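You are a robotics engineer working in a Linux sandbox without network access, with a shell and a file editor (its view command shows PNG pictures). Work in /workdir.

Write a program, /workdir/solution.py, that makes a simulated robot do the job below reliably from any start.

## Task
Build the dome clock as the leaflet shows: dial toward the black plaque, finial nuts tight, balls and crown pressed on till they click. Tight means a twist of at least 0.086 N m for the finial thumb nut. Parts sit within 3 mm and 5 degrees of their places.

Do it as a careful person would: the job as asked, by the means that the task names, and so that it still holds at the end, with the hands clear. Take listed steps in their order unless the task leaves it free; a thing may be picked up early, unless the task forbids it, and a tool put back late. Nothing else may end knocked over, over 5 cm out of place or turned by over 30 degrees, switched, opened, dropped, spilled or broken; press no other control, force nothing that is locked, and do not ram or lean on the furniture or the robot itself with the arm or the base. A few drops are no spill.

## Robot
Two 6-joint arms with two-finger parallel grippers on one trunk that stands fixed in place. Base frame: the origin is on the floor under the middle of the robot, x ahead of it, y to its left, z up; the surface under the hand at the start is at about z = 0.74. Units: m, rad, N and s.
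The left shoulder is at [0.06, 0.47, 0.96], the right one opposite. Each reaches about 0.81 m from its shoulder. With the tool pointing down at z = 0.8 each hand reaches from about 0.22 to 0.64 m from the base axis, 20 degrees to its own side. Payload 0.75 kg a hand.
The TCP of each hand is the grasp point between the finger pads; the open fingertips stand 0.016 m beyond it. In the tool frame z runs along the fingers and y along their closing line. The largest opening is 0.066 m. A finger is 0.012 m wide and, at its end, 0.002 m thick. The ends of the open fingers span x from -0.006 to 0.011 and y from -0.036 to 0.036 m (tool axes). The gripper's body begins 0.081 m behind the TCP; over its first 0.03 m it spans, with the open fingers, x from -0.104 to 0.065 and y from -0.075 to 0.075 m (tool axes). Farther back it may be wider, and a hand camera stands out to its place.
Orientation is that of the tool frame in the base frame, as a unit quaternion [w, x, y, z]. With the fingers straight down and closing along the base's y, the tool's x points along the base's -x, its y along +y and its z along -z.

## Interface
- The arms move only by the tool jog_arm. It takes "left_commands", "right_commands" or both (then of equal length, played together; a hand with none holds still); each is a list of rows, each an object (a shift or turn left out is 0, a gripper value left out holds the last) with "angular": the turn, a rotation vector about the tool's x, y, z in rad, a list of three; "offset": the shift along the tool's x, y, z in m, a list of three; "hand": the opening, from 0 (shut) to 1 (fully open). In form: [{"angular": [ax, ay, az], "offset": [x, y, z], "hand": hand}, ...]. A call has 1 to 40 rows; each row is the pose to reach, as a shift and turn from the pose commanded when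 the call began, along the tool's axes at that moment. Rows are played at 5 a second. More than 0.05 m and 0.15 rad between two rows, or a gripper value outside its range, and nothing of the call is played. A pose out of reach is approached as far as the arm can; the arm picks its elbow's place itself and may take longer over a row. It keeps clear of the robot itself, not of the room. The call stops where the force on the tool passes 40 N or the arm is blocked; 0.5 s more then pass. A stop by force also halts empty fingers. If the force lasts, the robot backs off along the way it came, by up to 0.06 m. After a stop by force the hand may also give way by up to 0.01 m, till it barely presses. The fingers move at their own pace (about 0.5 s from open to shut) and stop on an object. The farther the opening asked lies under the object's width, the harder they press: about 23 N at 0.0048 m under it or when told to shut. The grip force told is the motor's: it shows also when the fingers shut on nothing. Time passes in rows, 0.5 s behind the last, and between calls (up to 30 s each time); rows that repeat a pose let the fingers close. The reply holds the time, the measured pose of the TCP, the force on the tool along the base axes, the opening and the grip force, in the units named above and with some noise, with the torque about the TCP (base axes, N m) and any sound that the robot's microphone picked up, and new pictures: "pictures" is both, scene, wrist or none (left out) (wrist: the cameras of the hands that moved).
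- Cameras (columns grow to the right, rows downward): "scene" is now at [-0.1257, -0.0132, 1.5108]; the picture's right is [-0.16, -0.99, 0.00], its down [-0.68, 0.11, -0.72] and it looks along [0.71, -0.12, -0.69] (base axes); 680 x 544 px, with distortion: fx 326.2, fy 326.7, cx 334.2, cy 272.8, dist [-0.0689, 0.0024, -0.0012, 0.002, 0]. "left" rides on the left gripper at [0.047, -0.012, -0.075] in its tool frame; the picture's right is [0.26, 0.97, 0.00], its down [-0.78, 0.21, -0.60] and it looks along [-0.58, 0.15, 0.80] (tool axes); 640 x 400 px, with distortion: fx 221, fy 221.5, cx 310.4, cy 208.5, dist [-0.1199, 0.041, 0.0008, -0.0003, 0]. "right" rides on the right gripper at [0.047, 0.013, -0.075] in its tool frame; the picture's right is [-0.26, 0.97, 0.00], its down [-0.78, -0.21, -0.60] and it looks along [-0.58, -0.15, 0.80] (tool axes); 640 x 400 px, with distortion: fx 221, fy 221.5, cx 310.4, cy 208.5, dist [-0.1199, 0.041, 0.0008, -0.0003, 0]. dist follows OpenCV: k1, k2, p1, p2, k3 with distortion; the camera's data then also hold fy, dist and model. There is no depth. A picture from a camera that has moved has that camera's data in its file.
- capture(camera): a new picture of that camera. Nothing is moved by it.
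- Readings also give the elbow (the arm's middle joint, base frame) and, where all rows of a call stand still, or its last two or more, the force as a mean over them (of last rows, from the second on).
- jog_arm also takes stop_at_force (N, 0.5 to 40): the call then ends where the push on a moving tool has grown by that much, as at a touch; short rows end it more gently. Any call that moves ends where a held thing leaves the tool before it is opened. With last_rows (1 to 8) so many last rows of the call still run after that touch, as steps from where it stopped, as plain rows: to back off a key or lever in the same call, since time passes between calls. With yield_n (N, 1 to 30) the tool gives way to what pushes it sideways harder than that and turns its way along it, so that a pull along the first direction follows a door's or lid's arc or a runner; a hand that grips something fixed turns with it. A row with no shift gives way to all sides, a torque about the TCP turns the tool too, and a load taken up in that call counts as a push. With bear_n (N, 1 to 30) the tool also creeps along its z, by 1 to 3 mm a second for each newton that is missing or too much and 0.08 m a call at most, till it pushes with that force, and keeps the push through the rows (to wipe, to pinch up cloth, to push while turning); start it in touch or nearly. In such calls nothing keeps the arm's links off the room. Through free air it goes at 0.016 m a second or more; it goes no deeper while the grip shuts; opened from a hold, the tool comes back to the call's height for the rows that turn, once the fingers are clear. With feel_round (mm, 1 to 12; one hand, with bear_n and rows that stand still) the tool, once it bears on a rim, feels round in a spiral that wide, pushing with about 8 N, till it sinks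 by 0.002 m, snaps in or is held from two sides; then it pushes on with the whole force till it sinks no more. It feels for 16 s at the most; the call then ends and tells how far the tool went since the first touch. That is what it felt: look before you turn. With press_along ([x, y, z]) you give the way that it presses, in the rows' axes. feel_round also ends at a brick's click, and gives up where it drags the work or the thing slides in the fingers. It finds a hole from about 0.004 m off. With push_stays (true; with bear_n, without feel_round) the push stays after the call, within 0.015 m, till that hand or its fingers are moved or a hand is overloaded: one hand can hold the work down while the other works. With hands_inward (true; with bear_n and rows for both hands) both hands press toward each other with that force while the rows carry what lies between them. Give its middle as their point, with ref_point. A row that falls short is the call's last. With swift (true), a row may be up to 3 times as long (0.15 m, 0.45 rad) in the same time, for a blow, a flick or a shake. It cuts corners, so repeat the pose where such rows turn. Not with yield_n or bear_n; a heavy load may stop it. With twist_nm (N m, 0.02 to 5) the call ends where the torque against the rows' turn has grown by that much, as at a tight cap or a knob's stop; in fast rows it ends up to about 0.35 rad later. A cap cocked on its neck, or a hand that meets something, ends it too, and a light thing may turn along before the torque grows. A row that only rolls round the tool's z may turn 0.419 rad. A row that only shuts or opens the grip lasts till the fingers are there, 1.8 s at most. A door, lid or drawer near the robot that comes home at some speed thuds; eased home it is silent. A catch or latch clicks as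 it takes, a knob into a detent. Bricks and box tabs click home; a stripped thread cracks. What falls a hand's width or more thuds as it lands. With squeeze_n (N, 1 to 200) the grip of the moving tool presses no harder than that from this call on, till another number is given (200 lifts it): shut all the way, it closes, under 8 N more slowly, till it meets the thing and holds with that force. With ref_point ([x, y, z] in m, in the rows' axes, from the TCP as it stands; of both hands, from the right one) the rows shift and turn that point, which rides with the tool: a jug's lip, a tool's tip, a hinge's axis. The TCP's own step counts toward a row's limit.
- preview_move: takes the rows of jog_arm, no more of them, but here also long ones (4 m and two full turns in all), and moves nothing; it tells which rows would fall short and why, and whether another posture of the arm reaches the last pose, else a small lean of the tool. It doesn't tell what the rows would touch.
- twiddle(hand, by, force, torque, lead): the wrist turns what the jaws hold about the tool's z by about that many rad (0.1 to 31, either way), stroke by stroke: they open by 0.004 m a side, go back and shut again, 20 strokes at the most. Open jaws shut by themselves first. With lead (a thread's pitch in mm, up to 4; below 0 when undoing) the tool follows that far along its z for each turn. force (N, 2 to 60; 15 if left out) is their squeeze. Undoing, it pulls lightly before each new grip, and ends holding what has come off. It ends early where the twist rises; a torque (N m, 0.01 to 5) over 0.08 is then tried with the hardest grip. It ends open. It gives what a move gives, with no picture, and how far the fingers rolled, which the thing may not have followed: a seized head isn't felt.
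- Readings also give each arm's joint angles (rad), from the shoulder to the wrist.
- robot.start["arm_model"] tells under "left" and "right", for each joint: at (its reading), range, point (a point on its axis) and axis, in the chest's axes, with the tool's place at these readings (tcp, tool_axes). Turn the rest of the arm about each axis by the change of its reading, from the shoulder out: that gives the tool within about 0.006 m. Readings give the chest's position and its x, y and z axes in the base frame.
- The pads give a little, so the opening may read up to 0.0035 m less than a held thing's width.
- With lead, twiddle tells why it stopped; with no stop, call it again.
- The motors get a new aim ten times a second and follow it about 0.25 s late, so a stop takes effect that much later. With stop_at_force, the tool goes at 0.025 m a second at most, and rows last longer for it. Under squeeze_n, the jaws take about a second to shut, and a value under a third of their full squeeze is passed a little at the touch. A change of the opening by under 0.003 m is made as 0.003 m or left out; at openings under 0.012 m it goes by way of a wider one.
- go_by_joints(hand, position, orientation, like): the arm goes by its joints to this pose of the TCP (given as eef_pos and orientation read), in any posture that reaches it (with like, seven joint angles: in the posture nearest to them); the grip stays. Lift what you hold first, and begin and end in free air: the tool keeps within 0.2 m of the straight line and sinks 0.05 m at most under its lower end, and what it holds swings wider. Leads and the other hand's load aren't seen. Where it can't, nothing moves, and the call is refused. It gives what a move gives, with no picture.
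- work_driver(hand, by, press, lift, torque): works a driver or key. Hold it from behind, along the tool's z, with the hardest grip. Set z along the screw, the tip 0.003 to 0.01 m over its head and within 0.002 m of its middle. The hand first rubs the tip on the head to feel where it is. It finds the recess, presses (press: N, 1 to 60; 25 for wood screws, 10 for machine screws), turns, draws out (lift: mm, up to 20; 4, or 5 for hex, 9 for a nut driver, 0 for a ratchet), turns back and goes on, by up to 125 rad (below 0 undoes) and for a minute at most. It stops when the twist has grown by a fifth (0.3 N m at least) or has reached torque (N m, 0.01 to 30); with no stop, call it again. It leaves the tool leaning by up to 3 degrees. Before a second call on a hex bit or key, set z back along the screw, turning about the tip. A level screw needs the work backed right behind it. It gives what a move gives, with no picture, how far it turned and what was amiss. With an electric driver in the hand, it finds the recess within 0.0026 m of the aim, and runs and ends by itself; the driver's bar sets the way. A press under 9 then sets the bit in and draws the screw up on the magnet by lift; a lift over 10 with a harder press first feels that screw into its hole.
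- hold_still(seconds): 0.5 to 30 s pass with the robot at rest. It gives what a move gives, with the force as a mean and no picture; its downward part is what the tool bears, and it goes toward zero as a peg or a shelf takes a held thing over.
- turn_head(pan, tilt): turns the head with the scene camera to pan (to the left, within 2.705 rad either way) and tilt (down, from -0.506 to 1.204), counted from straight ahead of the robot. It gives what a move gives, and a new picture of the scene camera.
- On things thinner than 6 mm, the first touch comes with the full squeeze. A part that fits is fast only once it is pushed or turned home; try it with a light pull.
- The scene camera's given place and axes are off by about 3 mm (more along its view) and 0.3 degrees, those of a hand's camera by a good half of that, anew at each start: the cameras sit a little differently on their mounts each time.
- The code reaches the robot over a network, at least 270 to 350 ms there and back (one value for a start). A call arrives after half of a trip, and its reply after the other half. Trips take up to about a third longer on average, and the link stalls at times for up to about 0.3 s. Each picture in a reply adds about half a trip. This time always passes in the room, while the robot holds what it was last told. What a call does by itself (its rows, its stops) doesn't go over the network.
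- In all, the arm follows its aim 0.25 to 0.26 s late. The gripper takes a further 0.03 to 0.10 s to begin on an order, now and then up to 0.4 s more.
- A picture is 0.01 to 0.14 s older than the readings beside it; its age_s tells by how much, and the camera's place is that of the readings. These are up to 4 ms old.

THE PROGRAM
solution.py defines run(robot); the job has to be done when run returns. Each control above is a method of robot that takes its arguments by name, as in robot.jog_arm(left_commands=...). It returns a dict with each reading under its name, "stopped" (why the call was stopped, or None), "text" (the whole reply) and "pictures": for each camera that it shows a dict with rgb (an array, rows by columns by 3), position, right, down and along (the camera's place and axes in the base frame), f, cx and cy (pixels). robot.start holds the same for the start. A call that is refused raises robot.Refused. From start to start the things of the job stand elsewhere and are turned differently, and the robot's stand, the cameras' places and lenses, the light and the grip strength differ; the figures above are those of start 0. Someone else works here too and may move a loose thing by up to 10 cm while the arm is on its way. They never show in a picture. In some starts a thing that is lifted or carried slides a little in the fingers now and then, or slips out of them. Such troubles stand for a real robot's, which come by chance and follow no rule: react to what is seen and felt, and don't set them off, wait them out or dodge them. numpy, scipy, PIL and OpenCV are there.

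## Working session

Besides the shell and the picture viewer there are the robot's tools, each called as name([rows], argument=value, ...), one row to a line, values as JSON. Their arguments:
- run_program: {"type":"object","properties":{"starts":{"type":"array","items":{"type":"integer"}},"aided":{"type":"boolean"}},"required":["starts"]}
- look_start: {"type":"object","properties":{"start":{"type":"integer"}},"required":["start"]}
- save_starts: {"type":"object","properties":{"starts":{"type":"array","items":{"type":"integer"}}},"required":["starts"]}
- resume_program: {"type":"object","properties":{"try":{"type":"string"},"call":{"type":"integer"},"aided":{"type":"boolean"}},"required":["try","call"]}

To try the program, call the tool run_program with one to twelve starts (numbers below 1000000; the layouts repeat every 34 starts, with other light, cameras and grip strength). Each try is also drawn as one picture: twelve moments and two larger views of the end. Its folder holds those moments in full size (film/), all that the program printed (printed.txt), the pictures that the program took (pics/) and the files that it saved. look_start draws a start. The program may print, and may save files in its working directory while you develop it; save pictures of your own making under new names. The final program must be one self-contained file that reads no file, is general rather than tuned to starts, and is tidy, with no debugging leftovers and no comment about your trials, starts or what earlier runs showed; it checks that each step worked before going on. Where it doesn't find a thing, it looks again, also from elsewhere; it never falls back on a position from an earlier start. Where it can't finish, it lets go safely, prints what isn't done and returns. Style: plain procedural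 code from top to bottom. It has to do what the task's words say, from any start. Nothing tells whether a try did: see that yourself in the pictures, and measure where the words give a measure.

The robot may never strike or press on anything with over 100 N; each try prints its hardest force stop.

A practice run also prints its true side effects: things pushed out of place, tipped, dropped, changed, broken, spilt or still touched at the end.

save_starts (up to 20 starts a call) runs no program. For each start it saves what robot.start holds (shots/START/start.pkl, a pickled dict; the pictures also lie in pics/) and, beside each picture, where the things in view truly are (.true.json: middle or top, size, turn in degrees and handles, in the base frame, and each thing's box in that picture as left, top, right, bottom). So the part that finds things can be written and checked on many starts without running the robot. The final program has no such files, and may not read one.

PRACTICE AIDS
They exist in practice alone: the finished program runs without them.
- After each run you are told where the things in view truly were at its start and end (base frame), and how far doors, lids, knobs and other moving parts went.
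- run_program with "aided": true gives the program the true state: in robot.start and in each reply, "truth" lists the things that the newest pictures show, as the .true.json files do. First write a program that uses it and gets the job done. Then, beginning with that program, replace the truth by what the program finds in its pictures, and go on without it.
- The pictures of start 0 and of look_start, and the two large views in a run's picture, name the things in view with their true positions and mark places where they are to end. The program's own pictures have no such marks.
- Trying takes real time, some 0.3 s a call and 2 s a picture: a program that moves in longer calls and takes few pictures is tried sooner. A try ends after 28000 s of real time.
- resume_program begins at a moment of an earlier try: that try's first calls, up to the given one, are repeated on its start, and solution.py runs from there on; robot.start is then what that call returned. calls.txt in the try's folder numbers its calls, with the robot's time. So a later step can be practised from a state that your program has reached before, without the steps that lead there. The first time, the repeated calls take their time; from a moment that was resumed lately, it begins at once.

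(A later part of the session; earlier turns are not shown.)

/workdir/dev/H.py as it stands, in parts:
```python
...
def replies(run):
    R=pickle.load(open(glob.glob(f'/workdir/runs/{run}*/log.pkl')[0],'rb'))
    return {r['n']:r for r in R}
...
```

```bash
cd /workdir; sed -n 45,72p src/l_steps.py; cat dev/H.py dev/data.py dev/lg.py dev/tr.py dev/v.py dev/ed.py; cat solution.py
```

```text
        for thing in (thing for thing in things if thing["name"] not in bother):
            movable = thing["kind"] not in FIXTURES
            bother[thing["name"]] = BOTHER.get(thing["kind"], 1.0) + 12 * (not has_grip(thing)) if movable else np.inf
        return sum(bother[thing["name"]] for thing in things)

    best = (awkwardness(here) + min(trouble(here), 30) - 1.5, None)
    for spot in spots[(ROOM["inside"] > BASE_RADIUS + 0.012) & (spots[:, 0] < 0.47) & (np.abs(spots[:, 1]) < 0.1)]:
        poses = [pose_of([*spot, TABLE], rot_z(yaw_of(here) + turn)) for turn in np.arange(-90, 91, 15) * DEG]
        cost, pose = min(((awkwardness(pose) + 0.6 * abs(wrap(yaw_of(pose) - yaw_of(here))), pose) for pose in poses),
                         key=lambda option: option[0])
        if cost < best[0]:
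            best = min(best, (cost + trouble(pose), pose), key=lambda option: option[0])
    return best[1]


def plan_drag(goal):
    """A grip with which one hand can slide the base to the goal, turning it as far as it can; that takes the wide grip."""
    here, cloud, best = place_of(THINGS["base"]), obstacles(["base"]), {"cost": np.inf}
    own, twist = carry(here, KINDS["base"]["skin"]).T, twist_between(here, goal)
    for share in (1, 0.5, 0):
        end = twisted(here, twist * [1, 1, 1, 1, 1, share])
        for hand in HANDS:
            for grip in filter(lambda grip: share == 0 or grip["width"] > 0.05, grips_on("base", here)):
                take = station(hand, here @ grip["grip"], LIFT)
                cost = take["cost"] + 3 * (1 - share) * abs(twist[5])
                way = [between(here, end, part) @ grip["grip"] for part in np.linspace(0, 1, 7)]
                path = cost < best["cost"] and joints_along(hand, way + [shifted(way[-1], LIFT * UP)], take["path"][0])
                if path:
"""dev harness: logs every call, keeps replies (pictures included) for later."""
import sys, time, traceback, os
sys.path.insert(0,'/workdir/dev')
from du import *
import S
L={'f':None,'n':0,'replies':[],'tag':'','t0':0,'depth':0}
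def say(*a,show=False):
    print(*a,file=L['f'],flush=True)
    if show: print(*a)
def tag(t): L['tag']=t; say('##',t)
def brief(r,h):
    p=S.true_pose(h,read_joints(r,h),read_pose(r,h))
    return f"{h[0].upper()} {np.round(p[:3,3]*1000,1)} F{r[h+'_wrist_force']} T{r[h+'_wrist_torque']} w{r[h+'_gripper_width']*1000:.1f} g{r[h+'_gripper_force']}"
class Proxy:
    def __init__(s,robot): s.robot=robot; s.start=robot.start; s.Refused=robot.Refused
    def __getattr__(s,control):
        def call(**a):
            try: r=getattr(s.robot,control)(**a)
            except s.robot.Refused as e:
                say('REFUSED',control,str(e)[:150]); L['n']+=L.get('count_refused',0); raise
            L['n']+=1
            h=a.get('hand') or ('left' if 'left_commands' in a else 'right' if 'right_commands' in a else None)
            extra=[l for l in r['text'].split('\n') if l and not l.startswith(('left_','right_','chest','head','time')) and 'joints allow' not in l]
            opts={k:v for k,v in a.items() if not k.endswith('commands') and k not in('hand','position','orientation','like') and v!='none'}
            say(f"{L['n']:4d} {r.get('time',0):6.1f}/{time.time()-L['t0']:.0f} {control[:6]}{len(a.get(str(h)+'_commands',[]))}",brief(r,h) if h and h+'_eef_pos' in r else '',opts or '',r['stopped'] or '',extra or '')
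            k=dict(r,tag=L['tag'],n=L['n'],errors={c:e.copy() for c,e in S.ERRORS.items()},args=a); k.pop('text')
            if r.get('pictures'):
                k['things']={t['name']:(t['kind'],t['where'],S.place_of(t)) for t in S.THINGS.values()}
                k['pictures']={c:dict(p,rgb=cv2.imencode('.jpg',p['rgb'][...,::-1],[cv2.IMWRITE_JPEG_QUALITY,97,cv2.IMWRITE_JPEG_SAMPLING_FACTOR,cv2.IMWRITE_JPEG_SAMPLING_FACTOR_444])[1]) for c,p in r['pictures'].items()}
            L['replies'].append(k); L['time']=r.get('time',L.get('time',0))
            if r.get('truth'): L['truth']=r['truth']
            return r
        return call
def short(x):
    if isinstance(x,dict):
        if 'name' in x: return x['name']
        if 'cost' in x and 'hand' in x:
            t=x.get('take',{}).get('tool'); u=x.get('set',{}).get('tool')
            return f"<{x['hand'][0]} c{x['cost']:.1f}"+''.join(f" lean{tilt_of(p@FLIP)/DEG:.0f}" for p in (t,u) if p is not None)+'>'
        if 'camera' in x: return 'view'+str(x.get('seen',''))
        return 'dict'
    if isinstance(x,np.ndarray): return str(np.round(x[:3,3]*1000,1))+f'y{yaw_of(x)/DEG:.1f}t{tilt_of(x)/DEG:.1f}' if x.shape==(4,4) else str(np.round(x,4)) if x.size<7 else 'arr'
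    if isinstance(x,(list,tuple)): return str(list(x)) if all(isinstance(y,str) for y in x) else f'[{len(x)}]'
    if isinstance(x,float): return f'{x:.4f}'
    return '' if callable(x) else str(x)
def trace(name,after=None,before=True):
    f=getattr(S,name)
    def g(*a,**k):
        if before: say('>',name,*[short(x) for x in a])
        out=f(*a,**k)
        if after: say('<',name,after(out,*a))
        return out
    setattr(S,name,g)
def state(names=None): return '; '.join(f"{t['name']}:{t['where'][0]} {short(place_of(t))}" for t in S.THINGS.values() if names is None or t['name'] in names)
def begin(robot,n=0):
    robot=Proxy(robot)
    L.update(f=open('log.txt','w'),n=n,replies=[],t0=time.time())
    S.NOW.update(robot=robot,reply=robot.start)
    for h in HANDS: S.ARMS[h]['aim']=read_pose(robot.start,h)
    L['replies'].append(dict(robot.start,tag='start',n=n))
    S.print=lambda *a: say('!!',L['n'],*a,show=True)
    for n in ('take','set_down','seat_part','leave','drag','settle_base','tighten','take_stock','stand_back','search','preview','bring'): trace(n)
    trace('press_on',lambda o,*a:o); trace('examine',lambda o,*a:short(place_of(o)))
    trace('check_front',lambda o,n:state([n])); trace('front_evidence',lambda o,*a:'%.2f'%o,False)
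    trace('notice',lambda o,*a:' '.join(x.replace(' ','') for x in o),False)
    trace('measure_held',lambda o,t,*a:f"{o} {short(t['in_hand'])}",False)
    trace('find',lambda o,n,v:state(n),False); trace('find_turn',lambda o,t,*a:f"{o} {short(place_of(t))}",False)
    trace('refit',lambda o,t,*a:f"{o} {short(place_of(t))}",False); trace('find_rods',lambda o,*a:state(['base']),False)
    trace('let_down',lambda o,h,g,e,s:f"{o} miss {np.round(miss(h,g)*1e3,1)} short {s*1e3:.1f} q3 {joints_now(h)[2]:.2f}"); trace('lower',lambda o,h,g,*a:f"{o} miss {np.round(miss(h,g)*1e3,1)}",False)
    return robot
def end():
    pickle.dump(L['replies'],open('log.pkl','wb')); say('calls %d sim %.0f real %.0f'%(L['n'],L.get('time',0),time.time()-L['t0']),show=True)
STATE=('LOST','THINGS','STAYS','DOUBT','ERRORS','ARMS','ROOM','COLOUR_GAIN')
def checkpoint(name):
    pickle.dump((L['n'],{k:getattr(S,k) for k in STATE}),open(f'ck_{name}.pkl','wb')); say('CHECKPOINT',name,L['n'],'|',state())
def restore(path):
    n,d=pickle.load(open(path,'rb')); L['n']=n
    for k,v in d.items():
        o=getattr(S,k)
        if isinstance(o,list): o[:]=v
        else: o.clear(); o.update(v)
def guarded(f):
    def run(robot):
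        robot=begin(robot)
        try: f(robot)
        except Exception: say(traceback.format_exc()[-700:],show=True)
        finally: end()
    return run
def job(first=0,last=99,attempts=None):
    if attempts: S.ATTEMPTS=attempts
    for k,(title,step) in enumerate(S.STEPS):
        if first<=k<=last:
            tag(title)
            if not S.carry_out(title,step):
                say('FAILED at',title,show=True); checkpoint('fail'); return
            checkpoint(str(k))
def replies(run):
    R=pickle.load(open(glob.glob(f'/workdir/runs/{run}*/log.pkl')[0],'rb'))
    return {r['n']:r for r in R}
def view_at(R,n,cam=None,errors=True):
    r=R[n]; cam=cam or list(r['pictures'])[0]; p=r['pictures'][cam]
    if p['rgb'].ndim<3: p['rgb']=cv2.imdecode(p['rgb'],1)[...,::-1]
    if errors and 'errors' in r:
        for c,e in r['errors'].items(): S.ERRORS[c]=e.copy()
    v=view_of(r,cam); v['n']=n; v['tag']=r['tag']; v['things']=r.get('things'); return v
def ori(az,lean=0): return rot_z(az*DEG)@rot_y(-lean*DEG)@FLIP[:3,:3]
def true(*names):
    for t in L.get('truth',[]):
        if NAMES.get(t['name']) in names: say('   TRUE',t['name'],t['centre'],'yaw',t['yaw'],'tilt',t['tilt'],t['foot_top_z'])
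"""iterate logged views with the believed world rebuilt"""
from H import *
def rebuild(v,spread=0.001):
    THINGS.clear(); STAYS.clear(); LOST.clear()
    for name,(k,w,p) in v['things'].items():
        t=put(name,p,doubt_of(spread,0.015 if KINDS[k]['turns'] or not upright(p) else 0.002))
        if w in HANDS: t.update(where=w,in_hand=inverse(v['tool'])@p if v['camera']==w else np.eye(4)); 
        elif w!='loose': t['where']='built'; t['was']=w
    for name,t in list(THINGS.items()):
        if t['where'] in HANDS and t['where']!=v['camera']: del THINGS[name]
        elif t['where']=='built': t.update(host='base',mount=inverse(THINGS['base']['stay']['pose'])@t['stay']['pose'])
    THINGS['base']['where']='loose' if 'base' in THINGS else None
def views(run,first=0,last=10**9,step=1):
    R=replies(run); k=0
    for n in sorted(R):
        r=R[n]
        if first<=n<=last and r.get('pictures') and r.get('things') and 'base' in r['things']:
            k+=1
            if k%step: continue
            v=view_at(R,n); v['truth']=r.get('truth'); S.NOW['reply']=r
            yield v
            r['pictures']=None
"""lg.py run [from] [to] [T] [s]: compact log (s: steps only)"""
import sys,re,glob
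a=int(sys.argv[2]) if len(sys.argv)>2 else 0; b=int(sys.argv[3]) if len(sys.argv)>3 else 99999; n=0; out=[]; steps='s' in sys.argv[4:]
for l in open(glob.glob(f'/workdir/runs/{sys.argv[1]}*/log.txt')[0]):
    m=re.match(r' *(\d+) +[\d./]+ (\w+) ',l)
    if m: n=int(m.group(1))
    if not a<=n<=b: continue
    if steps and (m and not re.search(r"\['|stop",l) or l.startswith(('< notice','< lower','< align','< measure_held True','> bring','> preview','> leave'))): continue
    l=re.sub(r", 'press_along': \[[^]]*\]","",l.rstrip()); l=re.sub(r' T\[[^]]*\]','',l) if 'T' not in sys.argv[4:] else l; l=l.replace("{'pictures': 'wrist'}",'pic').replace('jog_ar','j'); l=re.sub(r' +',' ',l)
    l=re.sub(r' [\d.]+/\d+ ',' ',l); l=re.sub(r' g[\d.]+','',l) if 'g' not in sys.argv[4:] else l
    if l.startswith('<') and out and not steps: out[-1]+=' '+l
    else: out.append((f'{n} ' if steps and not m else '')+l)
print('\n'.join(x[:(700 if 'CHECKP' in x and 'c' in sys.argv[4:] else 30 if 'CHECKP' in x else 300)] for x in out))
"""tr.py run kind [from] [to]: the true poses of a kind whenever they change"""
import sys; sys.path.insert(0,'/workdir/dev')
from H import *
R=replies(sys.argv[1]); a=int(sys.argv[3]) if len(sys.argv)>3 else 0; b=int(sys.argv[4]) if len(sys.argv)>4 else 99999; seen=[]
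for n in sorted(R):
    for t in R[n].get('truth') or []:
        if NAMES.get(t['name'])==sys.argv[2] and R[n].get('pictures'):
            key=(tuple(t['centre']),t['tilt'],t['yaw'])
            if key not in seen:
                seen.append(key)
                if a<=n<=b: print(n,t['centre'],'tilt',t['tilt'],'yaw',t['yaw'])
"""v.py run n1,n2,... [half mm] [thing|tcp] [size]: rectified crops with the believed outlines"""
import sys; sys.path.insert(0,'/workdir/dev')
from H import *
R=replies(sys.argv[1]); ns=[int(x) for x in sys.argv[2].split(',')]; half=float(sys.argv[3])/1000 if len(sys.argv)>3 else 0; what=sys.argv[4] if len(sys.argv)>4 else 'tcp'; size=int(sys.argv[5]) if len(sys.argv)>5 else 400
ims=[]; ns=[next(m for m in sorted(R) if m>=n and R[m].get('pictures')) for n in ns]
for n in ns:
    v=view_at(R,n); items=[(b,p) for k,w,p in v['things'].values() for b,st in KINDS[k]['features'] if carry(inverse(v['pose'])@p,b['middle'])[2]>0.02]
    if not half:
        ims.append(overlay(v,items,box=(0,0)+v['rgb'].shape[1::-1],zoom=1)); continue
    c=carry(v['tool'],[.003,0,float(what[3:] or 12)/1000]) if what.startswith('tcp') else carry(v['things'][what][2],KINDS[v['things'][what][0]]['solid']['middle'])
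    up=None if abs(unit(c-v['pose'][:3,3])[2])<.8 else -v['tool'][:3,0]
    ims.append(show(v,c,half,items,size,up=up,gain=1.3,step=6))
sheet(ims,min(len(ims),(1280//ims[0].size[0])),'/workdir/tmp/v.png',ns)
def sub(p,a,b,n=1):
    p='/workdir/src/'+p+'.py'; s=open(p).read(); assert s.count(a)>=1,(p,a); open(p,'w').write(s.replace(a,b) if n==0 else s.replace(a,b,n))
def redef(p,name,text):
    """replaces a top-level function by the text ('' removes it)"""
    import re
    p='/workdir/src/'+p+'.py'; s=open(p).read(); a=s.index('def '+name+'(')
    m=re.search(r'\n\n\n(?=\S)|\Z',s[a:]); b=a+m.start()
    text=text.strip('\n')
    s=s[:a]+text+s[b:]+('\n' if b==len(s) else '') if text else s[:a]+s[b+3:]
    open(p,'w').write(s)
import sys; sys.path.insert(0,'/workdir/dev')
from H import *
def ball_views(b,n,label):
    vs=[]
    for k in range(n):
        pl=viewpoint(middle_of(b),0.035,vs)
        if not pl: break
        tag('ball|%s|%s'%(b['name'],label)); vs.append(look_from(*pl)); tag(''); notice(vs[-1])
    true('ball')
def balls():
    job(0,0)
    B=[t for t in THINGS.values() if t['kind']=='ball']
    for b in B: ball_views(b,6,'start')
    T=[t['centre'] for r in L['replies'] for t in r.get('truth') or [] if t['name']=='pendulum ball' and t['tilt']>20]
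    B=sorted([b for b in B if not T or norm(middle_of(b)-T[0])>.02],key=lambda b:-has_grip(b))
    b=B[0]
    for tilt in (45,70,100,130,165,110,55,15,0):
        best=None
        for spot in free_spots(b)[:5]:
            p=plan_carry(b,place_of(b),[resting('ball',spot,tilt*DEG,k*np.pi/6) for k in range(12)],LIFT)
            if p and (not best or p['cost']<best['cost']): best=p
            if best and best['cost']<3: break
        if not best: say('no plan',tilt,show=True); continue
        say('tilt',tilt,short(best))
        S.take(b,best); S.set_down(b,best)
        ball_views(b,6,'%d'%tilt)
@guarded
def run(robot):
    if int(os.getcwd().split('start')[-1])%34 in (4,25): balls()
    else: job(attempts=5)
```

```bash
cd /workdir; python dev/lg.py 036_start218 640 712 T | cut -c1-220; python dev/tr.py 036_start218 nut | tail -8
```

```text
 640 j1 L [291.8 -36.3 893.9] F[-1.0, 2.2, 0.7] T[0.04, 0.02, 0.01] w14.6 pic < notice movement block nut2 < measure_held True [-0.8 0.1 19.9]y0.0t140.4
> let_down left [291.8 -36.2 856.9]y-98.1t140.4 0.0120 0.0050
 641 j3 L [293.1 -38.3 885.9] F[0.9, -0.7, 2.5] T[0.05, 0.01, -0.03] w14.6
 642 j2 L [291.9 -36.7 879.5] F[-0.4, 1.5, 1.7] T[-0.05, -0.02, 0.02] w14.6
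 643 j2 L [292.8 -37.5 873.8] F[0.1, -0.5, 2.4] T[0.0, 0.0, -0.03] w14.6 < lower True miss [ -0.9 1.3 -16.9]
 644 j2 L [291.5 -36.6 867.9] F[-0.1, 0.2, 0.9] T[-0.02, -0.05, 0.03] w14.6
 645 j2 L [290.7 -37.4 865.9] F[-0.4, 0.5, 2.2] T[0.01, 0.04, -0.05] w14.6
 646 j2 L [290.7 -37.8 865.4] F[0.5, -0.7, 2.2] T[0.0, 0.03, -0.04] w14.6 < lower True miss [ 1.3 1.6 -8.5]
 647 j3 L [290.6 -38.3 865.1] F[0.3, -2.6, 7.0] T[-0.1, 0.0, -0.04] w14.6 < let_down False miss [ 1.4 2.1 -8.2] short 5.0 q3 1.60
 648 j5 L [291.2 -35.3 904.4] F[0.9, -0.7, -2.4] T[-0.02, 0.04, -0.06] w14.6
 649 j2 L [292.1 -36.1 893.4] F[-0.6, 0.1, 1.3] T[0.0, -0.02, 0.0] w14.6
 650 j1 L [292.2 -35.8 893.1] F[-1.2, -0.4, 0.9] T[-0.01, -0.07, 0.07] w14.6 pic < notice movement block nut2 < measure_held True [-0.9 0.1 20.1]y-0.0t140.6
> let_down left [292.1 -34.8 857.1]y-98.1t140.6 0.0120 0.0050
 651 j3 L [292. -35.5 883.9] F[0.4, -1.0, 1.4] T[0.06, 0.03, -0.05] w14.6
 652 j2 L [292.6 -36. 879.4] F[1.3, -1.2, 2.3] T[0.06, 0.03, -0.02] w14.6
 653 j2 L [292. -34.9 873.8] F[0.1, -0.6, 1.0] T[0.08, 0.05, -0.05] w14.6 < lower True miss [ 0. 0.1 -16.6]
 654 j2 L [292.5 -35.1 868.1] F[0.0, -0.8, 1.5] T[0.04, 0.02, -0.04] w14.6
 655 j2 L [292.6 -35.2 867.8] F[-1.2, 1.5, 4.0] T[-0.08, -0.03, 0.01] w14.6
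 656 j2 L [292.7 -35.2 867.9] F[-1.7, 2.6, 6.8] T[-0.05, -0.01, 0.01] w14.6 < lower False miss [ -0.6 0.4 -10.8]
 657 j3 L [292.6 -35.2 867.9] F[-0.3, 1.3, 8.5] T[-0.14, -0.05, 0.01] w14.6 < let_down False miss [ -0.6 0.4 -10.8] short 5.0 q3 1.61
 658 j5 L [291. -33.9 904.1] F[-0.2, 0.1, -2.3] T[-0.05, -0.04, 0.07] w14.6
 659 j2 L [291.7 -35.1 896.2] F[0.6, -0.8, 1.0] T[0.05, 0.03, 0.0] w14.6
 660 j1 L [291.7 -34.9 895.9] F[1.0, -1.4, 2.7] T[0.07, -0.01, -0.04] w14.6 pic < notice movement block nut2 < measure_held True [-1. 0.1 20.2]y-0.0t140.7
> let_down left [290.6 -35.5 857.3]y-98.0t140.7 0.0120 0.0050
 661 j4 L [292.6 -35.4 883.7] F[0.5, -0.7, 2.1] T[0.07, 0.01, 0.0] w14.6
 662 j2 L [291.8 -35.3 879. ] F[0.3, 0.3, 1.6] T[0.0, 0.03, 0.0] w14.6
 663 j2 L [291.7 -34.7 873.4] F[-0.4, -0.1, 1.2] T[0.04, 0.03, -0.02] w14.6 < lower True miss [ -1. -0.7 -16.1]
 664 j2 L [290.6 -34.9 868.3] F[-0.4, 0.1, 1.0] T[-0.04, 0.02, 0.0] w14.6
 665 j2 L [290.8 -35.8 867.7] F[-0.5, 2.4, 5.2] T[0.02, 0.04, -0.04] w14.4 < lower False miss [ -0.1 0.4 -10.5]
 666 j3 L [290.6 -36.3 867.2] F[-0.9, 0.6, 5.2] T[-0.13, -0.07, 0.04] w14.6 < let_down False miss [ 0.2 0.9 -10.1] short 5.0 q3 1.61
 667 j5 L [289.6 -35.6 903.6] F[-0.4, 0.0, -2.9] T[-0.08, -0.03, 0.01] w14.6
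 668 j2 L [290.9 -36.4 895.8] F[0.8, -0.9, 0.8] T[0.07, 0.02, 0.01] w14.6
 669 j1 L [290.8 -36.3 895.2] F[-0.3, 0.9, 0.2] T[0.06, 0.02, 0.02] w14.6 pic < notice movement block nut2 < measure_held True [-1. 0.1 20.3]y-0.0t140.9
> let_down left [290.9 -37.2 857.4]y-98.0t140.9 0.0120 0.0050
 670 j4 L [291.8 -36.9 883.8] F[-0.4, -1.6, 1.6] T[0.05, 0.04, -0.05] w14.6
 671 j2 L [291.6 -36.7 878.8] F[1.2, -0.4, 1.1] T[0.02, 0.03, -0.04] w14.6
 672 j2 L [291.3 -37.2 873.5] F[1.0, -1.1, 1.1] T[-0.02, 0.04, -0.03] w14.6 < lower True miss [ -0.4 0.1 -16.1]
 673 j2 L [290.8 -37.1 869. ] F[1.0, -0.9, 1.6] T[0.07, 0.02, 0.0] w14.6
 674 j2 L [289.6 -38.2 864.7] F[1.1, 0.7, 3.3] T[-0.03, -0.06, 0.05] w14.6
 675 j2 L [289.6 -38.3 864.7] F[-0.6, 1.3, 3.6] T[0.0, 0.01, -0.07] w14.6 < lower True miss [ 1.3 1.2 -7.3]
 676 j3 L [289.6 -38.4 864.7] F[0.3, 0.5, 7.5] T[-0.08, -0.01, -0.03] w14.6 < let_down True miss [ 1.3 1.3 -7.3] short 5.0 q3 1.61
> leave <l c2.7 lean50 lean40>
 677 j2 L [288.9 -36.1 858.4] F[0.4, 0.5, 2.2] T[-0.03, -0.06, 0.09] w24.6
 678 j4 L [288.5 -36.4 871.9] F[0.1, 0.0, -3.4] T[-0.02, -0.04, -0.01] w24.5
 679 j5 L [288.4 -35.4 920.6] F[-0.6, 0.3, -3.5] T[-0.04, -0.05, -0.02] w24.5
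> tighten nut 1
 680 go_by_0 L [ 211.1 449. 1115.2] F[1.0, -1.8, 1.5] T[-0.03, -0.02, 0.02] w24.5
 681 go_by_0 R [288.8 -46.7 946.4] F[-2.5, -4.8, -0.3] T[-0.03, 0.06, 0.06] w65.8
 682 j1 R [289.1 -46.3 946.4] F[-2.1, -3.1, -1.6] T[-0.06, 0.02, 0.02] w65.8 pic < notice base movement nut2
 683 j2 R [289.3 -45. 946.3] F[-0.6, -1.6, 1.3] T[-0.05, 0.0, 0.01] w27.7
 684 j4 R [293.7 -43.6 902.7] F[-0.8, 0.5, 0.8] T[-0.05, 0.03, -0.06] w27.7
 685 j1 R [293.5 -43.5 902.2] F[-0.2, 0.0, 1.9] T[0.0, 0.03, -0.06] w27.7 pic < notice base movement nut2
 686 j2 R [294. -43.2 883.6] F[-0.2, 1.1, 0.8] T[-0.04, 0.0, -0.03] w27.7
 687 j3 R [293.9 -43.2 877.2] F[0.0, 0.7, 1.1] T[-0.08, 0.01, -0.04] w27.7
 688 j3 R [294. -43.6 870.5] F[0.4, 1.0, 2.6] T[-0.06, 0.01, 0.01] w27.7
 689 j2 R [293.8 -44.1 865.2] F[0.6, 1.3, 1.8] T[-0.06, 0.05, -0.03] w27.7 < lower True miss [-0.2 1. 0.9]
 690 j2 R [293.7 -44.5 864.2] F[1.1, 2.4, 7.4] T[-0.12, 0.08, -0.06] w14.7
 691 j2 R [293.7 -44.5 864.2] F[0.6, 1.6, 5.3] T[-0.05, 0.07, -0.01] w14.7
 692 j4 R [293.6 -44.8 864.1] F[-0.3, 1.4, 7.1] T[-0.05, 0.11, 0.08] w14.6 {'twist_nm': 0.2}
 693 j4 R [293.2 -44.4 864.1] F[0.0, 1.0, 4.4] T[-0.09, 0.05, 0.08] w14.6 {'twist_nm': 0.2}
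 694 j2 R [292.6 -45.4 863.3] F[-0.4, -0.2, -0.9] T[0.02, -0.04, 0.01] w26.6
 695 j13 R [295.8 -49.3 862.4] F[0.6, -2.2, 0.3] T[0.03, -0.05, -0.03] w26.9
 696 j2 R [296.9 -48.8 861.5] F[1.2, -2.0, 0.6] T[-0.02, -0.02, 0.01] w27.0
 697 j2 R [297.4 -48.5 861.3] F[2.0, -0.7, 0.3] T[-0.15, -0.04, -0.03] w27.0
 698 j2 R [297.9 -48.3 861.4] F[1.6, -1.3, 1.1] T[-0.13, -0.05, -0.04] w27.0
 699 j2 R [297.4 -48.6 861.6] F[1.2, -2.0, -0.3] T[-0.03, -0.1, -0.02] w26.9
 700 j2 R [294.8 -46.1 861.1] F[1.4, 1.2, -0.8] T[-0.25, -0.06, -0.05] w4.3 ['heard: thud, thud']
!! 700 At the nuts: the fingers have lost the nut.
> stand_back
 701 j2 R [294.9 -46.1 861.1] F[-0.5, 0.6, 1.4] T[-0.12, -0.16, 0.02] w4.3
 702 j2 R [294.8 -46.1 861. ] F[0.3, -0.1, 0.0] T[0.03, -0.05, -0.01] w13.3
 703 j4 R [294.4 -47.8 871.6] F[1.1, 0.4, -1.4] T[0.06, -0.01, 0.0] w13.3
 704 j5 R [293.7 -46.8 919.9] F[-0.3, 0.5, -2.5] T[0.09, 0.01, 0.01] w13.3
> take_stock
 705 go_by_0 R [ 209.1 -454. 1116.1] F[0.3, 0.2, 1.1] T[0.0, -0.04, 0.08] w13.3
 706 turn_h0 {'pan': 0.0, 'tilt': 0.85} < notice base movement block dome crown nut2 < notice base movement block dome crown nut2
> search [1]
 707 j2 R [ 208.8 -455.5 1115.1] F[1.2, -0.4, 0.7] T[0.02, -0.06, 0.03] w65.9
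 708 go_by_0 R [283.5 -20. 911.3] F[-1.7, -4.1, -0.6] T[-0.02, 0.04, 0.06] w65.9
 709 j1 R [283.9 -19.5 911.2] F[-1.2, -3.5, 0.3] T[-0.02, 0.04, 0.02] w65.9 pic
 710 j2 L [ 209.5 450.4 1113.3] F[-1.1, 0.8, -0.1] T[-0.01, -0.06, -0.01] w65.9
 711 go_by_0 R [ 210.1 -453.4 1115.9] F[1.8, 0.7, 1.8] T[0.0, -0.02, -0.02] w65.9
 712 go_by_0 L [287.5 81.3 896.1] F[-0.6, 0.0, 0.7] T[0.04, 0.04, -0.04] w65.9
621 [0.289, -0.048, 0.889] tilt 1 yaw 57.0
631 [0.291, -0.049, 0.896] tilt 1 yaw 57.0
640 [0.289, -0.048, 0.893] tilt 1 yaw 57.0
650 [0.29, -0.047, 0.892] tilt 1 yaw 57.0
660 [0.29, -0.046, 0.895] tilt 1 yaw 57.0
669 [0.289, -0.048, 0.894] tilt 1 yaw 57.0
682 [0.287, -0.05, 0.856] tilt 0 yaw 57.0
706 [-0.056, -0.179, 0.054] tilt 88 yaw 98.0
```

```bash
cd /workdir; python dev/lg.py 036_start217 0 460 s | cut -c1-200 | head -90; python dev/tr.py 036_start217 ball
```

```text
0 ## finding the parts
 2 j2 R [ 348.5 -35.4 1056.9] F[-0.8, -2.4, 0.6] w65.9 ['right hand out of reach, approached as far as the arm can: row 2 (row 2: the arm is stretched; short by 0.003 m and 0.0 rad)']
22 < find_rods base:l [534.4 95.9 740.4]y10.5t0.1
22 > search [9]
22 < find pillar 1:l [483.1 378.4 747.9]y0.0t0.0; pillar 2:l [488.7 433.8 747.9]y-0.0t0.0
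22 < find platform:l [542.8 392.5 759.3]y83.8t0.0
22 < find movement:l [ 410.3 -104.3 739.7]y0.9t0.0
22 < find pendulum:l [314. 308.2 740. ]y1.2t0.0
22 < find dome:l [ 516.3 -245.5 739.9]y-0.0t0.0
22 < find ball 1:l [323.4 435.8 740. ]y0.0t0.0; ball 2:l [376.2 -9.1 740. ]y-0.0t0.0; ball 3:l [615.2 507.2 740.1]y-0.0t0.0; ball 4:l [392.8 556. 740. ]y0.0t0.0; nut 1:l [326.1 -23.1 747.8]y-33.2t90.0
25 < find pillar 1:l [484.2 378. 747.9]y0.0t0.0; pillar 2:l [490. 433.6 747.8]y0.0t0.0
29 < find movement:l [ 410. -103.4 739.7]y1.5t0.0
33 < find pendulum:l [314.4 307.9 740.2]y2.3t0.0
36 < find dome:l [ 517.3 -245. 739.7]y-0.0t0.0
47 < find ball 1:l [376.3 -8.7 740. ]y0.0t0.0; ball 2:l [323.4 435.7 740. ]y0.0t0.0; ball 3:l [614.9 507.1 740. ]y0.0t0.0; ball 4:l [392.8 555.3 740. ]y0.0t0.0; nut 1:l [ 438.6 -359.5 748. ]y-95.4t90.
47 > check_front movement
50 < front_evidence 1.22
50 < check_front movement:l [ 410.4 -103. 739.8]y1.6t0.1
50 < find
67 < find
88 < find
88 CHECKPOINT 0 88 | base:l [5
88 ## placing the base
88 > take_stock
90 > search [1]
90 < find crown:l [540. 810.7 748.4]y0.0t90.0
92 < find
98 < find crown:l [566.5 469. 748.4]y-107.7t90.0
100 < find
117 < find
138 < find crown:l [ 601.5 -258.4 748.4]y-136.8t90.0
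142 < find crown:l [632.6 516.8 748.4]y37.6t90.0
146 < find crown:l [632.3 517.1 748.4]y23.2t90.0
146 > take ball 1 <l c0.3 lean15 lean15>
161 > set_down ball 1 <l c0.3 lean15 lean15>
173 > take nut 2 <r c0.1 lean0 lean0>
176 < refit True [326.4 -23.5 747.8]y-36.8t90.0
179 < refit True [326.4 -23.5 747.8]y-28.4t90.0
187 > set_down nut 2 <r c0.1 lean0 lean0>
200 < refit True [ 263.5 -142. 748. ]y-114.3t90.0
200 > drag <l c0.3 lean15>
222 > settle_base 0.6981
233 < find_rods base:l [336.7 10.7 740.1]y62.4t0.0
233 > check_front base
235 < front_evidence 0.71
239 < front_evidence 1.39
239 < check_front base:l [336.7 10.8 740.3]y62.4t0.1
239 CHECKPOINT 1 239 | base:l 
239 ## the pendulum
239 > take_stock
241 > search [1]
241 < find
249 < find
266 < find ball 3:l [570.3 428.1 748. ]y-0.0t0.0
266 > seat_part pendulum base [4] 0.0115 0.1000
269 > take pendulum <l c0.2 lean15 lean15>
289 > let_down left [337.4 7.2 832.4]y105.9t166.0 0.0115 0.0000
298 < let_down True miss [-0.2 1.1 1.1] short 0.0 q3 1.41
301 > examine pendulum 0.1396
307 < find_turn 2 [337.1 10.1 768.5]y-116.5t0.8
307 < examine [337.1 10.1 768.5]y-116.5t0.8
307 CHECKPOINT 2 307 | base:l 
307 ## the balls
307 > seat_part ball 1 pendulum [96] 0.0060 0.0750
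310 > take ball 1 <l c0.9 lean30 lean30>
331 > let_down left [313.6 2.2 805.4]y168.2t150.5 0.0060 0.0002
338 < let_down True miss [1.9 0.7 0.1] short 0.2 q3 1.53
341 > press_on ball 1 0.0187 0
 355 j3 R [307.3 2. 818. ] F[-0.9, 0.3, 17.4] w0.0 ['heard: snap']
357 < press_on True
357 > examine pendulum 0.7679
366 < find_turn 2 [336.6 10.6 769. ]y-115.3t3.9
366 < examine [336.6 10.6 769. ]y-115.3t3.9
366 > seat_part ball 2 pendulum [24] 0.0060 0.0750
370 > take ball 2 <l c1.0 lean15 lean15>
390 > let_down left [352.8 16.5 804.2]y19.8t165.0 0.0060 -0.0016
398 < let_down True miss [-2. -1.5 2.7] short -1.6 q3 1.19
401 > press_on ball 2 0.0187 0
419 < press_on False
419 > examine pendulum 0.7679
425 < find_turn 2 [336.3 10.2 769. ]y-111.3t1.0
425 < examine [336.3 10.2 769. ]y-111.3t1.0
425 > press_on ball 2 0.0187 0
 438 j3 L [367.1 21.8 818.4] F[0.7, 0.9, 15.0] w0.0 ['heard: snap']
440 < press_on True
440 > examine pendulum 0.7679
449 < find_turn 2 [337.2 10.8 768.7]y-112.0t0.1
449 < examine [337.2 10.8 768.7]y-112.0t0.1
449 > seat_part ball 3 pendulum [48] 0.0060 0.0750
449 !! 449 At the balls: no hand can bring the ball to its place.
0 [0.617, 0.507, 0.749] tilt 0 yaw 21.0
0 [0.326, 0.434, 0.749] tilt 0 yaw -152.0
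0 [0.395, 0.554, 0.749] tilt 0 yaw -66.0
0 [0.381, -0.009, 0.749] tilt 0 yaw 152.0
161 [0.379, -0.008, 0.829] tilt 1 yaw 151.0
163 [0.296, 0.171, 0.829] tilt 2 yaw -14.0
173 [0.293, 0.17, 0.749] tilt 0 yaw -14.0
325 [0.294, 0.166, 0.828] tilt 2 yaw -14.0
327 [0.316, 0.001, 0.871] tilt 1 yaw -116.0
329 [0.317, 0.001, 0.847] tilt 1 yaw -116.0
331 [0.318, 0.003, 0.823] tilt 1 yaw -116.0
362 [0.316, 0.001, 0.794] tilt 5 yaw -115.0
383 [0.328, 0.434, 0.828] tilt 1 yaw -153.0
386 [0.36, 0.018, 0.871] tilt 1 yaw 62.0
388 [0.364, 0.018, 0.849] tilt 0 yaw 62.0
390 [0.364, 0.019, 0.825] tilt 0 yaw 62.0
422 [0.364, 0.02, 0.796] tilt 0 yaw 64.0
422 [0.318, 0.0, 0.796] tilt 0 yaw -112.0
445 [0.365, 0.02, 0.796] tilt 0 yaw 64.0
445 [0.319, 0.0, 0.796] tilt 0 yaw -112.0
```

```bash
cd /workdir; python dev/tr.py 036_start217 crown; python dev/tr.py 036_start217 block;python dev/tr.py 036_start217 nut; python dev/tr.py 036_start217 board; grep -a "< find " runs/036_start217/log.txt | sed -n 6,12p | cut -c1-600; grep -a CHECKP runs/036_start217/log.txt | head -1; python dev/v.py 036_start217 4,8,20,47 0
```

```text
0 [0.621, -0.248, 0.748] tilt 90 yaw -147.0
0 [0.36, -0.19, 0.749] tilt 0 yaw -90.0
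0 [0.439, -0.346, 0.748] tilt 90 yaw 112.0
0 [0.319, -0.017, 0.748] tilt 90 yaw 147.0
187 [0.319, -0.015, 0.828] tilt 90 yaw 53.0
189 [0.274, -0.131, 0.828] tilt 90 yaw -27.0
200 [0.275, -0.131, 0.748] tilt 90 yaw -30.0
0 [0.484, 0.348, 0.751] tilt 0 yaw -96.0
< find ball 1:l [323.4 435.8 740. ]y0.0t0.0; ball 2:l [376.2  -9.1 740. ]y-0.0t0.0; ball 3:l [615.2 507.2 740.1]y-0.0t0.0; ball 4:l [392.8 556.  740. ]y0.0t0.0; nut 1:l [326.1 -23.1 747.8]y-33.2t90.0; crown:l [ 426.9 -335.5  748.4]y-101.3t90.0
< find pillar 1:l [484.2 378.  747.9]y0.0t0.0; pillar 2:l [490.  433.6 747.8]y0.0t0.0
< find movement:l [ 410.  -103.4  739.7]y1.5t0.0
< find pendulum:l [314.4 307.9 740.2]y2.3t0.0
< find dome:l [ 517.3 -245.   739.7]y-0.0t0.0
< find ball 1:l [376.3  -8.7 740. ]y0.0t0.0; ball 2:l [323.4 435.7 740. ]y0.0t0.0; ball 3:l [614.9 507.1 740. ]y0.0t0.0; ball 4:l [392.8 555.3 740. ]y0.0t0.0; nut 1:l [ 438.6 -359.5  748. ]y-95.4t90.0; nut 2:l [326.2 -23.5 747.8]y162.6t90.0
< find 
CHECKPOINT 0 88 | base:l [534.5  95.3 741.5]y10.8t0.2; board:l [480.9 349.  740. ]y-96.1t0.1; block:l [ 354.6 -189.8  740.4]y179.7t0.0; platform:l [543.5 392.4 759.5]y83.8t0.0; pillar 1:l [483.9 377.7 747.7]y0.0t0.0; pillar 2:l [489.7 433.4 747.6]y0.0t0.0; movement:l [ 410.5 -102.9  739.8]y1.6t0.1; pendulum:l [314.2 307.7 740.4]y2.6t0.0; dome:l [ 517.9 -244.5  739.4]y-0.0t0.0; ball 1:l [376.4  -8.5 739.8]y0.0t0.0; ball 2:l [323.4 435.6 739.9]y0.0t0.0; ball 3:l [615.1 506.8 740.2]y0.0t0.0; ball 4:l [392.7 555.  739.9]y0.0t0.0; nut 1:l [ 438.7 -359.3  747.8]y-75.2t90.0; nut 2:l [326.3 -23.3 747.8]y-82.2t90.0
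```

View /workdir/tmp/v.png

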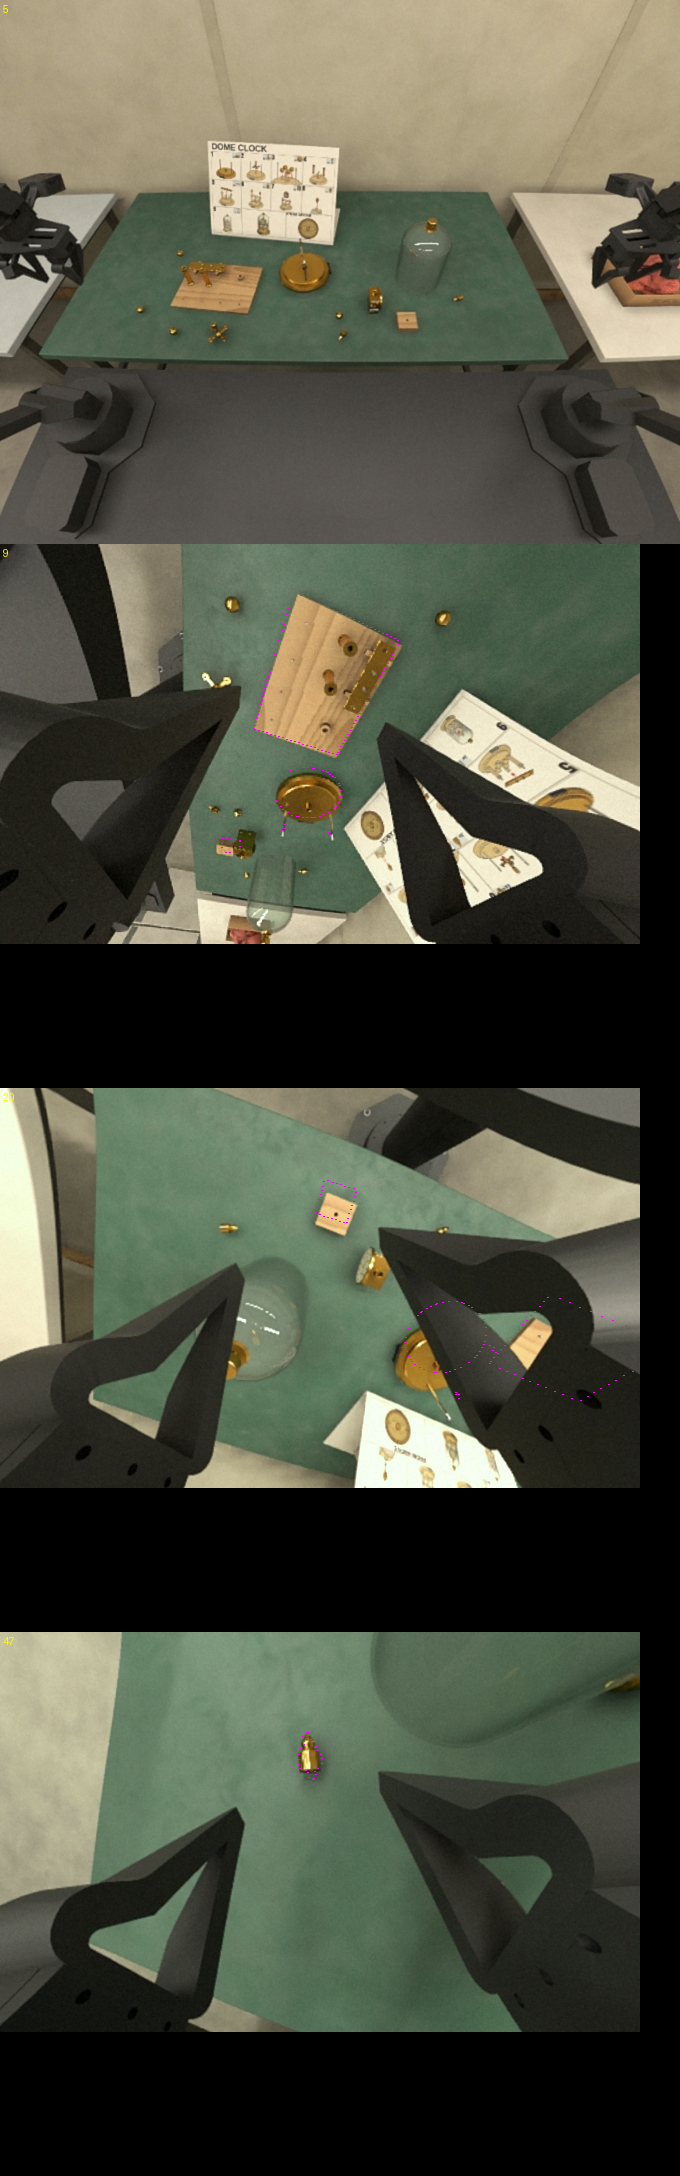

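```bash
cd /workdir; cat > tmp/t1.py <<'E'
import sys; sys.path.insert(0,'/workdir/dev')
from H import *
R=replies('036_start217'); last=None
for n in sorted(R):
    r=R[n]
    if r.get('things'):
        s=set(r['things'])
        if last is not None and s!=last: print(n,prev,'lost',last-s,'new',s-last)
        last=s; prev=n
E
python tmp/t1.py; python dev/lg.py 036_start217 88 147 | grep pic | cut -c1-200
```

```text
25 22 lost set() new {'ball 4', 'platform', 'ball 3', 'movement', 'pendulum', 'pillar 1', 'ball 2', 'nut 1', 'dome', 'ball 1', 'crown', 'pillar 2'}
50 47 lost {'crown'} new {'nut 2'}
92 90 lost set() new {'crown'}
94 92 lost {'crown'} new set()
100 98 lost set() new {'crown'}
102 100 lost {'crown'} new set()
142 138 lost set() new {'crown'}
146 142 lost {'ball 3'} new set()
269 266 lost set() new {'ball 3'}
 88 j1 L [515.7 451.9 938.2] F[5.2, -0.3, 0.3] w65.9 pic < notice board platform pillar1 pillar2 ball3 < notice < notice < notice < notice < notice < notice < notice < notice < notice < notice < notic
 92 j1 L [543.2 802.1 836.1] F[-4.4, -2.8, -0.1] w65.9 pic < notice < notice < notice < find
 94 j1 L [516.9 792.4 916.4] F[5.3, 4.2, -0.2] w65.9 pic < notice
 96 j1 L [445.9 888.8 866.9] F[-3.8, -7.1, 0.8] w65.9 pic < notice board base pillar1 pillar2 ball4
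 98 j1 L [561.5 691.2 868. ] F[7.6, 1.7, -0.6] w65.9 pic < notice < notice < notice < notice < notice crown < notice < find crown:l [566.5 469. 748.4]y-107.7t90.0
 100 j1 L [562.3 435.6 836.9] F[6.7, -0.2, -1.1] w65.9 pic < notice board platform pillar1 pillar2 ball2 < notice < notice < notice < notice < notice < notice < find
 102 j1 L [ 360.5 380. 1030. ] F[3.9, -1.5, 0.6] w65.9 pic
 104 j1 L [ 449.1 420. 1029.5] F[-4.2, 1.3, -0.7] w65.9 pic
 106 j1 L [ 399.2 199.7 1028.7] F[-5.2, 3.9, -1.4] w65.9 pic
 108 j1 L [ 399.3 120.1 1029.2] F[-4.4, 5.3, -2.7] w65.9 pic
 111 j1 R [ 360.1 -380.7 1029.3] F[-2.5, -0.8, -0.5] w65.9 pic
 113 j1 R [ 450. -420. 1029.4] F[-3.4, -1.1, -1.5] w65.9 pic
 115 j1 R [ 400. -199.4 1028.8] F[-2.8, -2.5, -1.9] w65.9 pic
 117 j1 R [ 399.8 -120.2 1029.9] F[-3.6, -3.7, -2.0] w65.9 pic < notice board platform pillar1 pillar2 pendulum ball1 ball2 ball3 < notice board base platform movement block pillar1 pillar2 pendulum d
 119 j1 R [ 251.4 -428. 935.5] F[1.5, 0.5, 1.2] w65.9 pic < notice nut1
 121 j1 R [ 246.4 -162.3 936.4] F[-1.2, -3.1, 0.3] w65.9 pic < notice base movement block dome nut1
 124 j1 L [261.5 179.6 936.6] F[0.5, 0.3, 2.5] w65.9 pic < notice board base platform movement block pillar1 pendulum dome nut1 nut2 ball1
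 126 j1 L [243.4 450.4 935.5] F[2.6, 0.1, 0.2] w65.9 pic < notice board platform pillar1 pillar2 pendulum ball2 ball3 ball4
 129 j1 R [ 514.5 -450.6 936.7] F[-4.4, -0.3, 0.0] w65.9 pic < notice
 133 j1 R [ 455. -116.6 911.7] F[-0.3, -1.2, -0.4] w65.9 pic < notice movement dome nut1
 136 j1 L [522.3 171.9 936.6] F[-3.5, 2.3, -0.4] w65.9 pic < notice board base platform movement ball1
 138 j1 L [515.8 452.8 937.8] F[4.5, 1.3, -0.2] w65.9 pic < notice board platform pillar1 pillar2 ball3 < notice < notice < notice < notice < notice < notice < notice < notice crown < notice < notice 
 142 j1 R [ 598. -347.8 846.1] F[0.8, 0.3, 1.6] w65.9 pic < notice base platform movement block crown nut2 < notice crown < notice < notice < notice < notice < notice < notice crown < notice < notice 
 146 j1 L [601.3 509. 836.5] F[-4.4, -0.8, 0.9] w65.9 pic < notice < notice crown < notice < notice < notice < notice < notice < notice crown < notice < notice crown < notice crown < notice < notice c
```

```bash
cd /workdir; python dev/v.py 036_start218 640,669,682,685 35 "nut 1" 320; for r in 210 215 216 213; do echo $r; python dev/tr.py 036_start$r nut | awk '$4+0>0.84 && $4+0<0.865'; done; python dev/tr.py 036_start218 base | tail -4;  python dev/tr.py 036_start218 platform | tail -2; grep -a CHECKP runs/036_start218/log.txt | sed -n 7p | cut -c1-300
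```

```text
210
602 [0.379, 0.06, 0.861] tilt 0 yaw -114.0
708 [0.38, 0.067, 0.856] tilt 0 yaw -142.0
783 [0.313, -0.004, 0.861] tilt 0 yaw 100.0
882 [0.379, 0.067, 0.856] tilt 0 yaw -142.0
882 [0.312, -0.005, 0.856] tilt 0 yaw 71.0
215
603 [0.291, -0.029, 0.861] tilt 0 yaw -11.0
651 [0.286, -0.011, 0.859] tilt 0 yaw -63.0
736 [0.283, -0.011, 0.856] tilt 0 yaw -39.0
777 [0.346, 0.064, 0.861] tilt 0 yaw -110.0
865 [0.283, -0.01, 0.856] tilt 0 yaw -39.0
865 [0.346, 0.065, 0.856] tilt 0 yaw -140.0
216
645 [0.345, 0.046, 0.861] tilt 0 yaw -61.0
748 [0.356, 0.05, 0.856] tilt 0 yaw -85.0
821 [0.356, -0.048, 0.861] tilt 0 yaw -115.0
917 [0.355, -0.049, 0.856] tilt 0 yaw -150.0
917 [0.356, 0.049, 0.856] tilt 0 yaw -86.0
213
529 [0.344, -0.051, 0.861] tilt 0 yaw -82.0
638 [0.345, -0.057, 0.856] tilt 0 yaw -118.0
683 [0.259, -0.009, 0.861] tilt 0 yaw -47.0
786 [0.255, -0.011, 0.856] tilt 0 yaw -83.0
786 [0.342, -0.056, 0.856] tilt 0 yaw -117.0
573 [0.298, 0.005, 0.796] tilt 0 yaw -92.0
682 [0.298, 0.005, 0.796] tilt 0 yaw -93.0
706 [0.297, 0.004, 0.796] tilt 0 yaw -94.0
735 [0.297, 0.004, 0.796] tilt 0 yaw -93.0
706 [0.297, 0.004, 0.845] tilt 0 yaw -93.0
753 [0.297, 0.004, 0.844] tilt 0 yaw -93.0
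CHECKPOINT 6 570 | base:l [296.6   0.4 740. ]y-98.1t0.2; board:l [522.1 296.5 740.5]y-81.2t0.1; block:l [ 310.3 -290.5  740.4]y90.0t0.0; platform:b [296.9   0.4 838. ]y81.9t0.2; pendulum:b [296.3   0.4 768.2]y-8.5t0.7; pillar 1:b [289.7 -48.1 768. ]y-38.1t0.2; pillar 2:b [303.6  49.  768. ]y-38.1t0.
```

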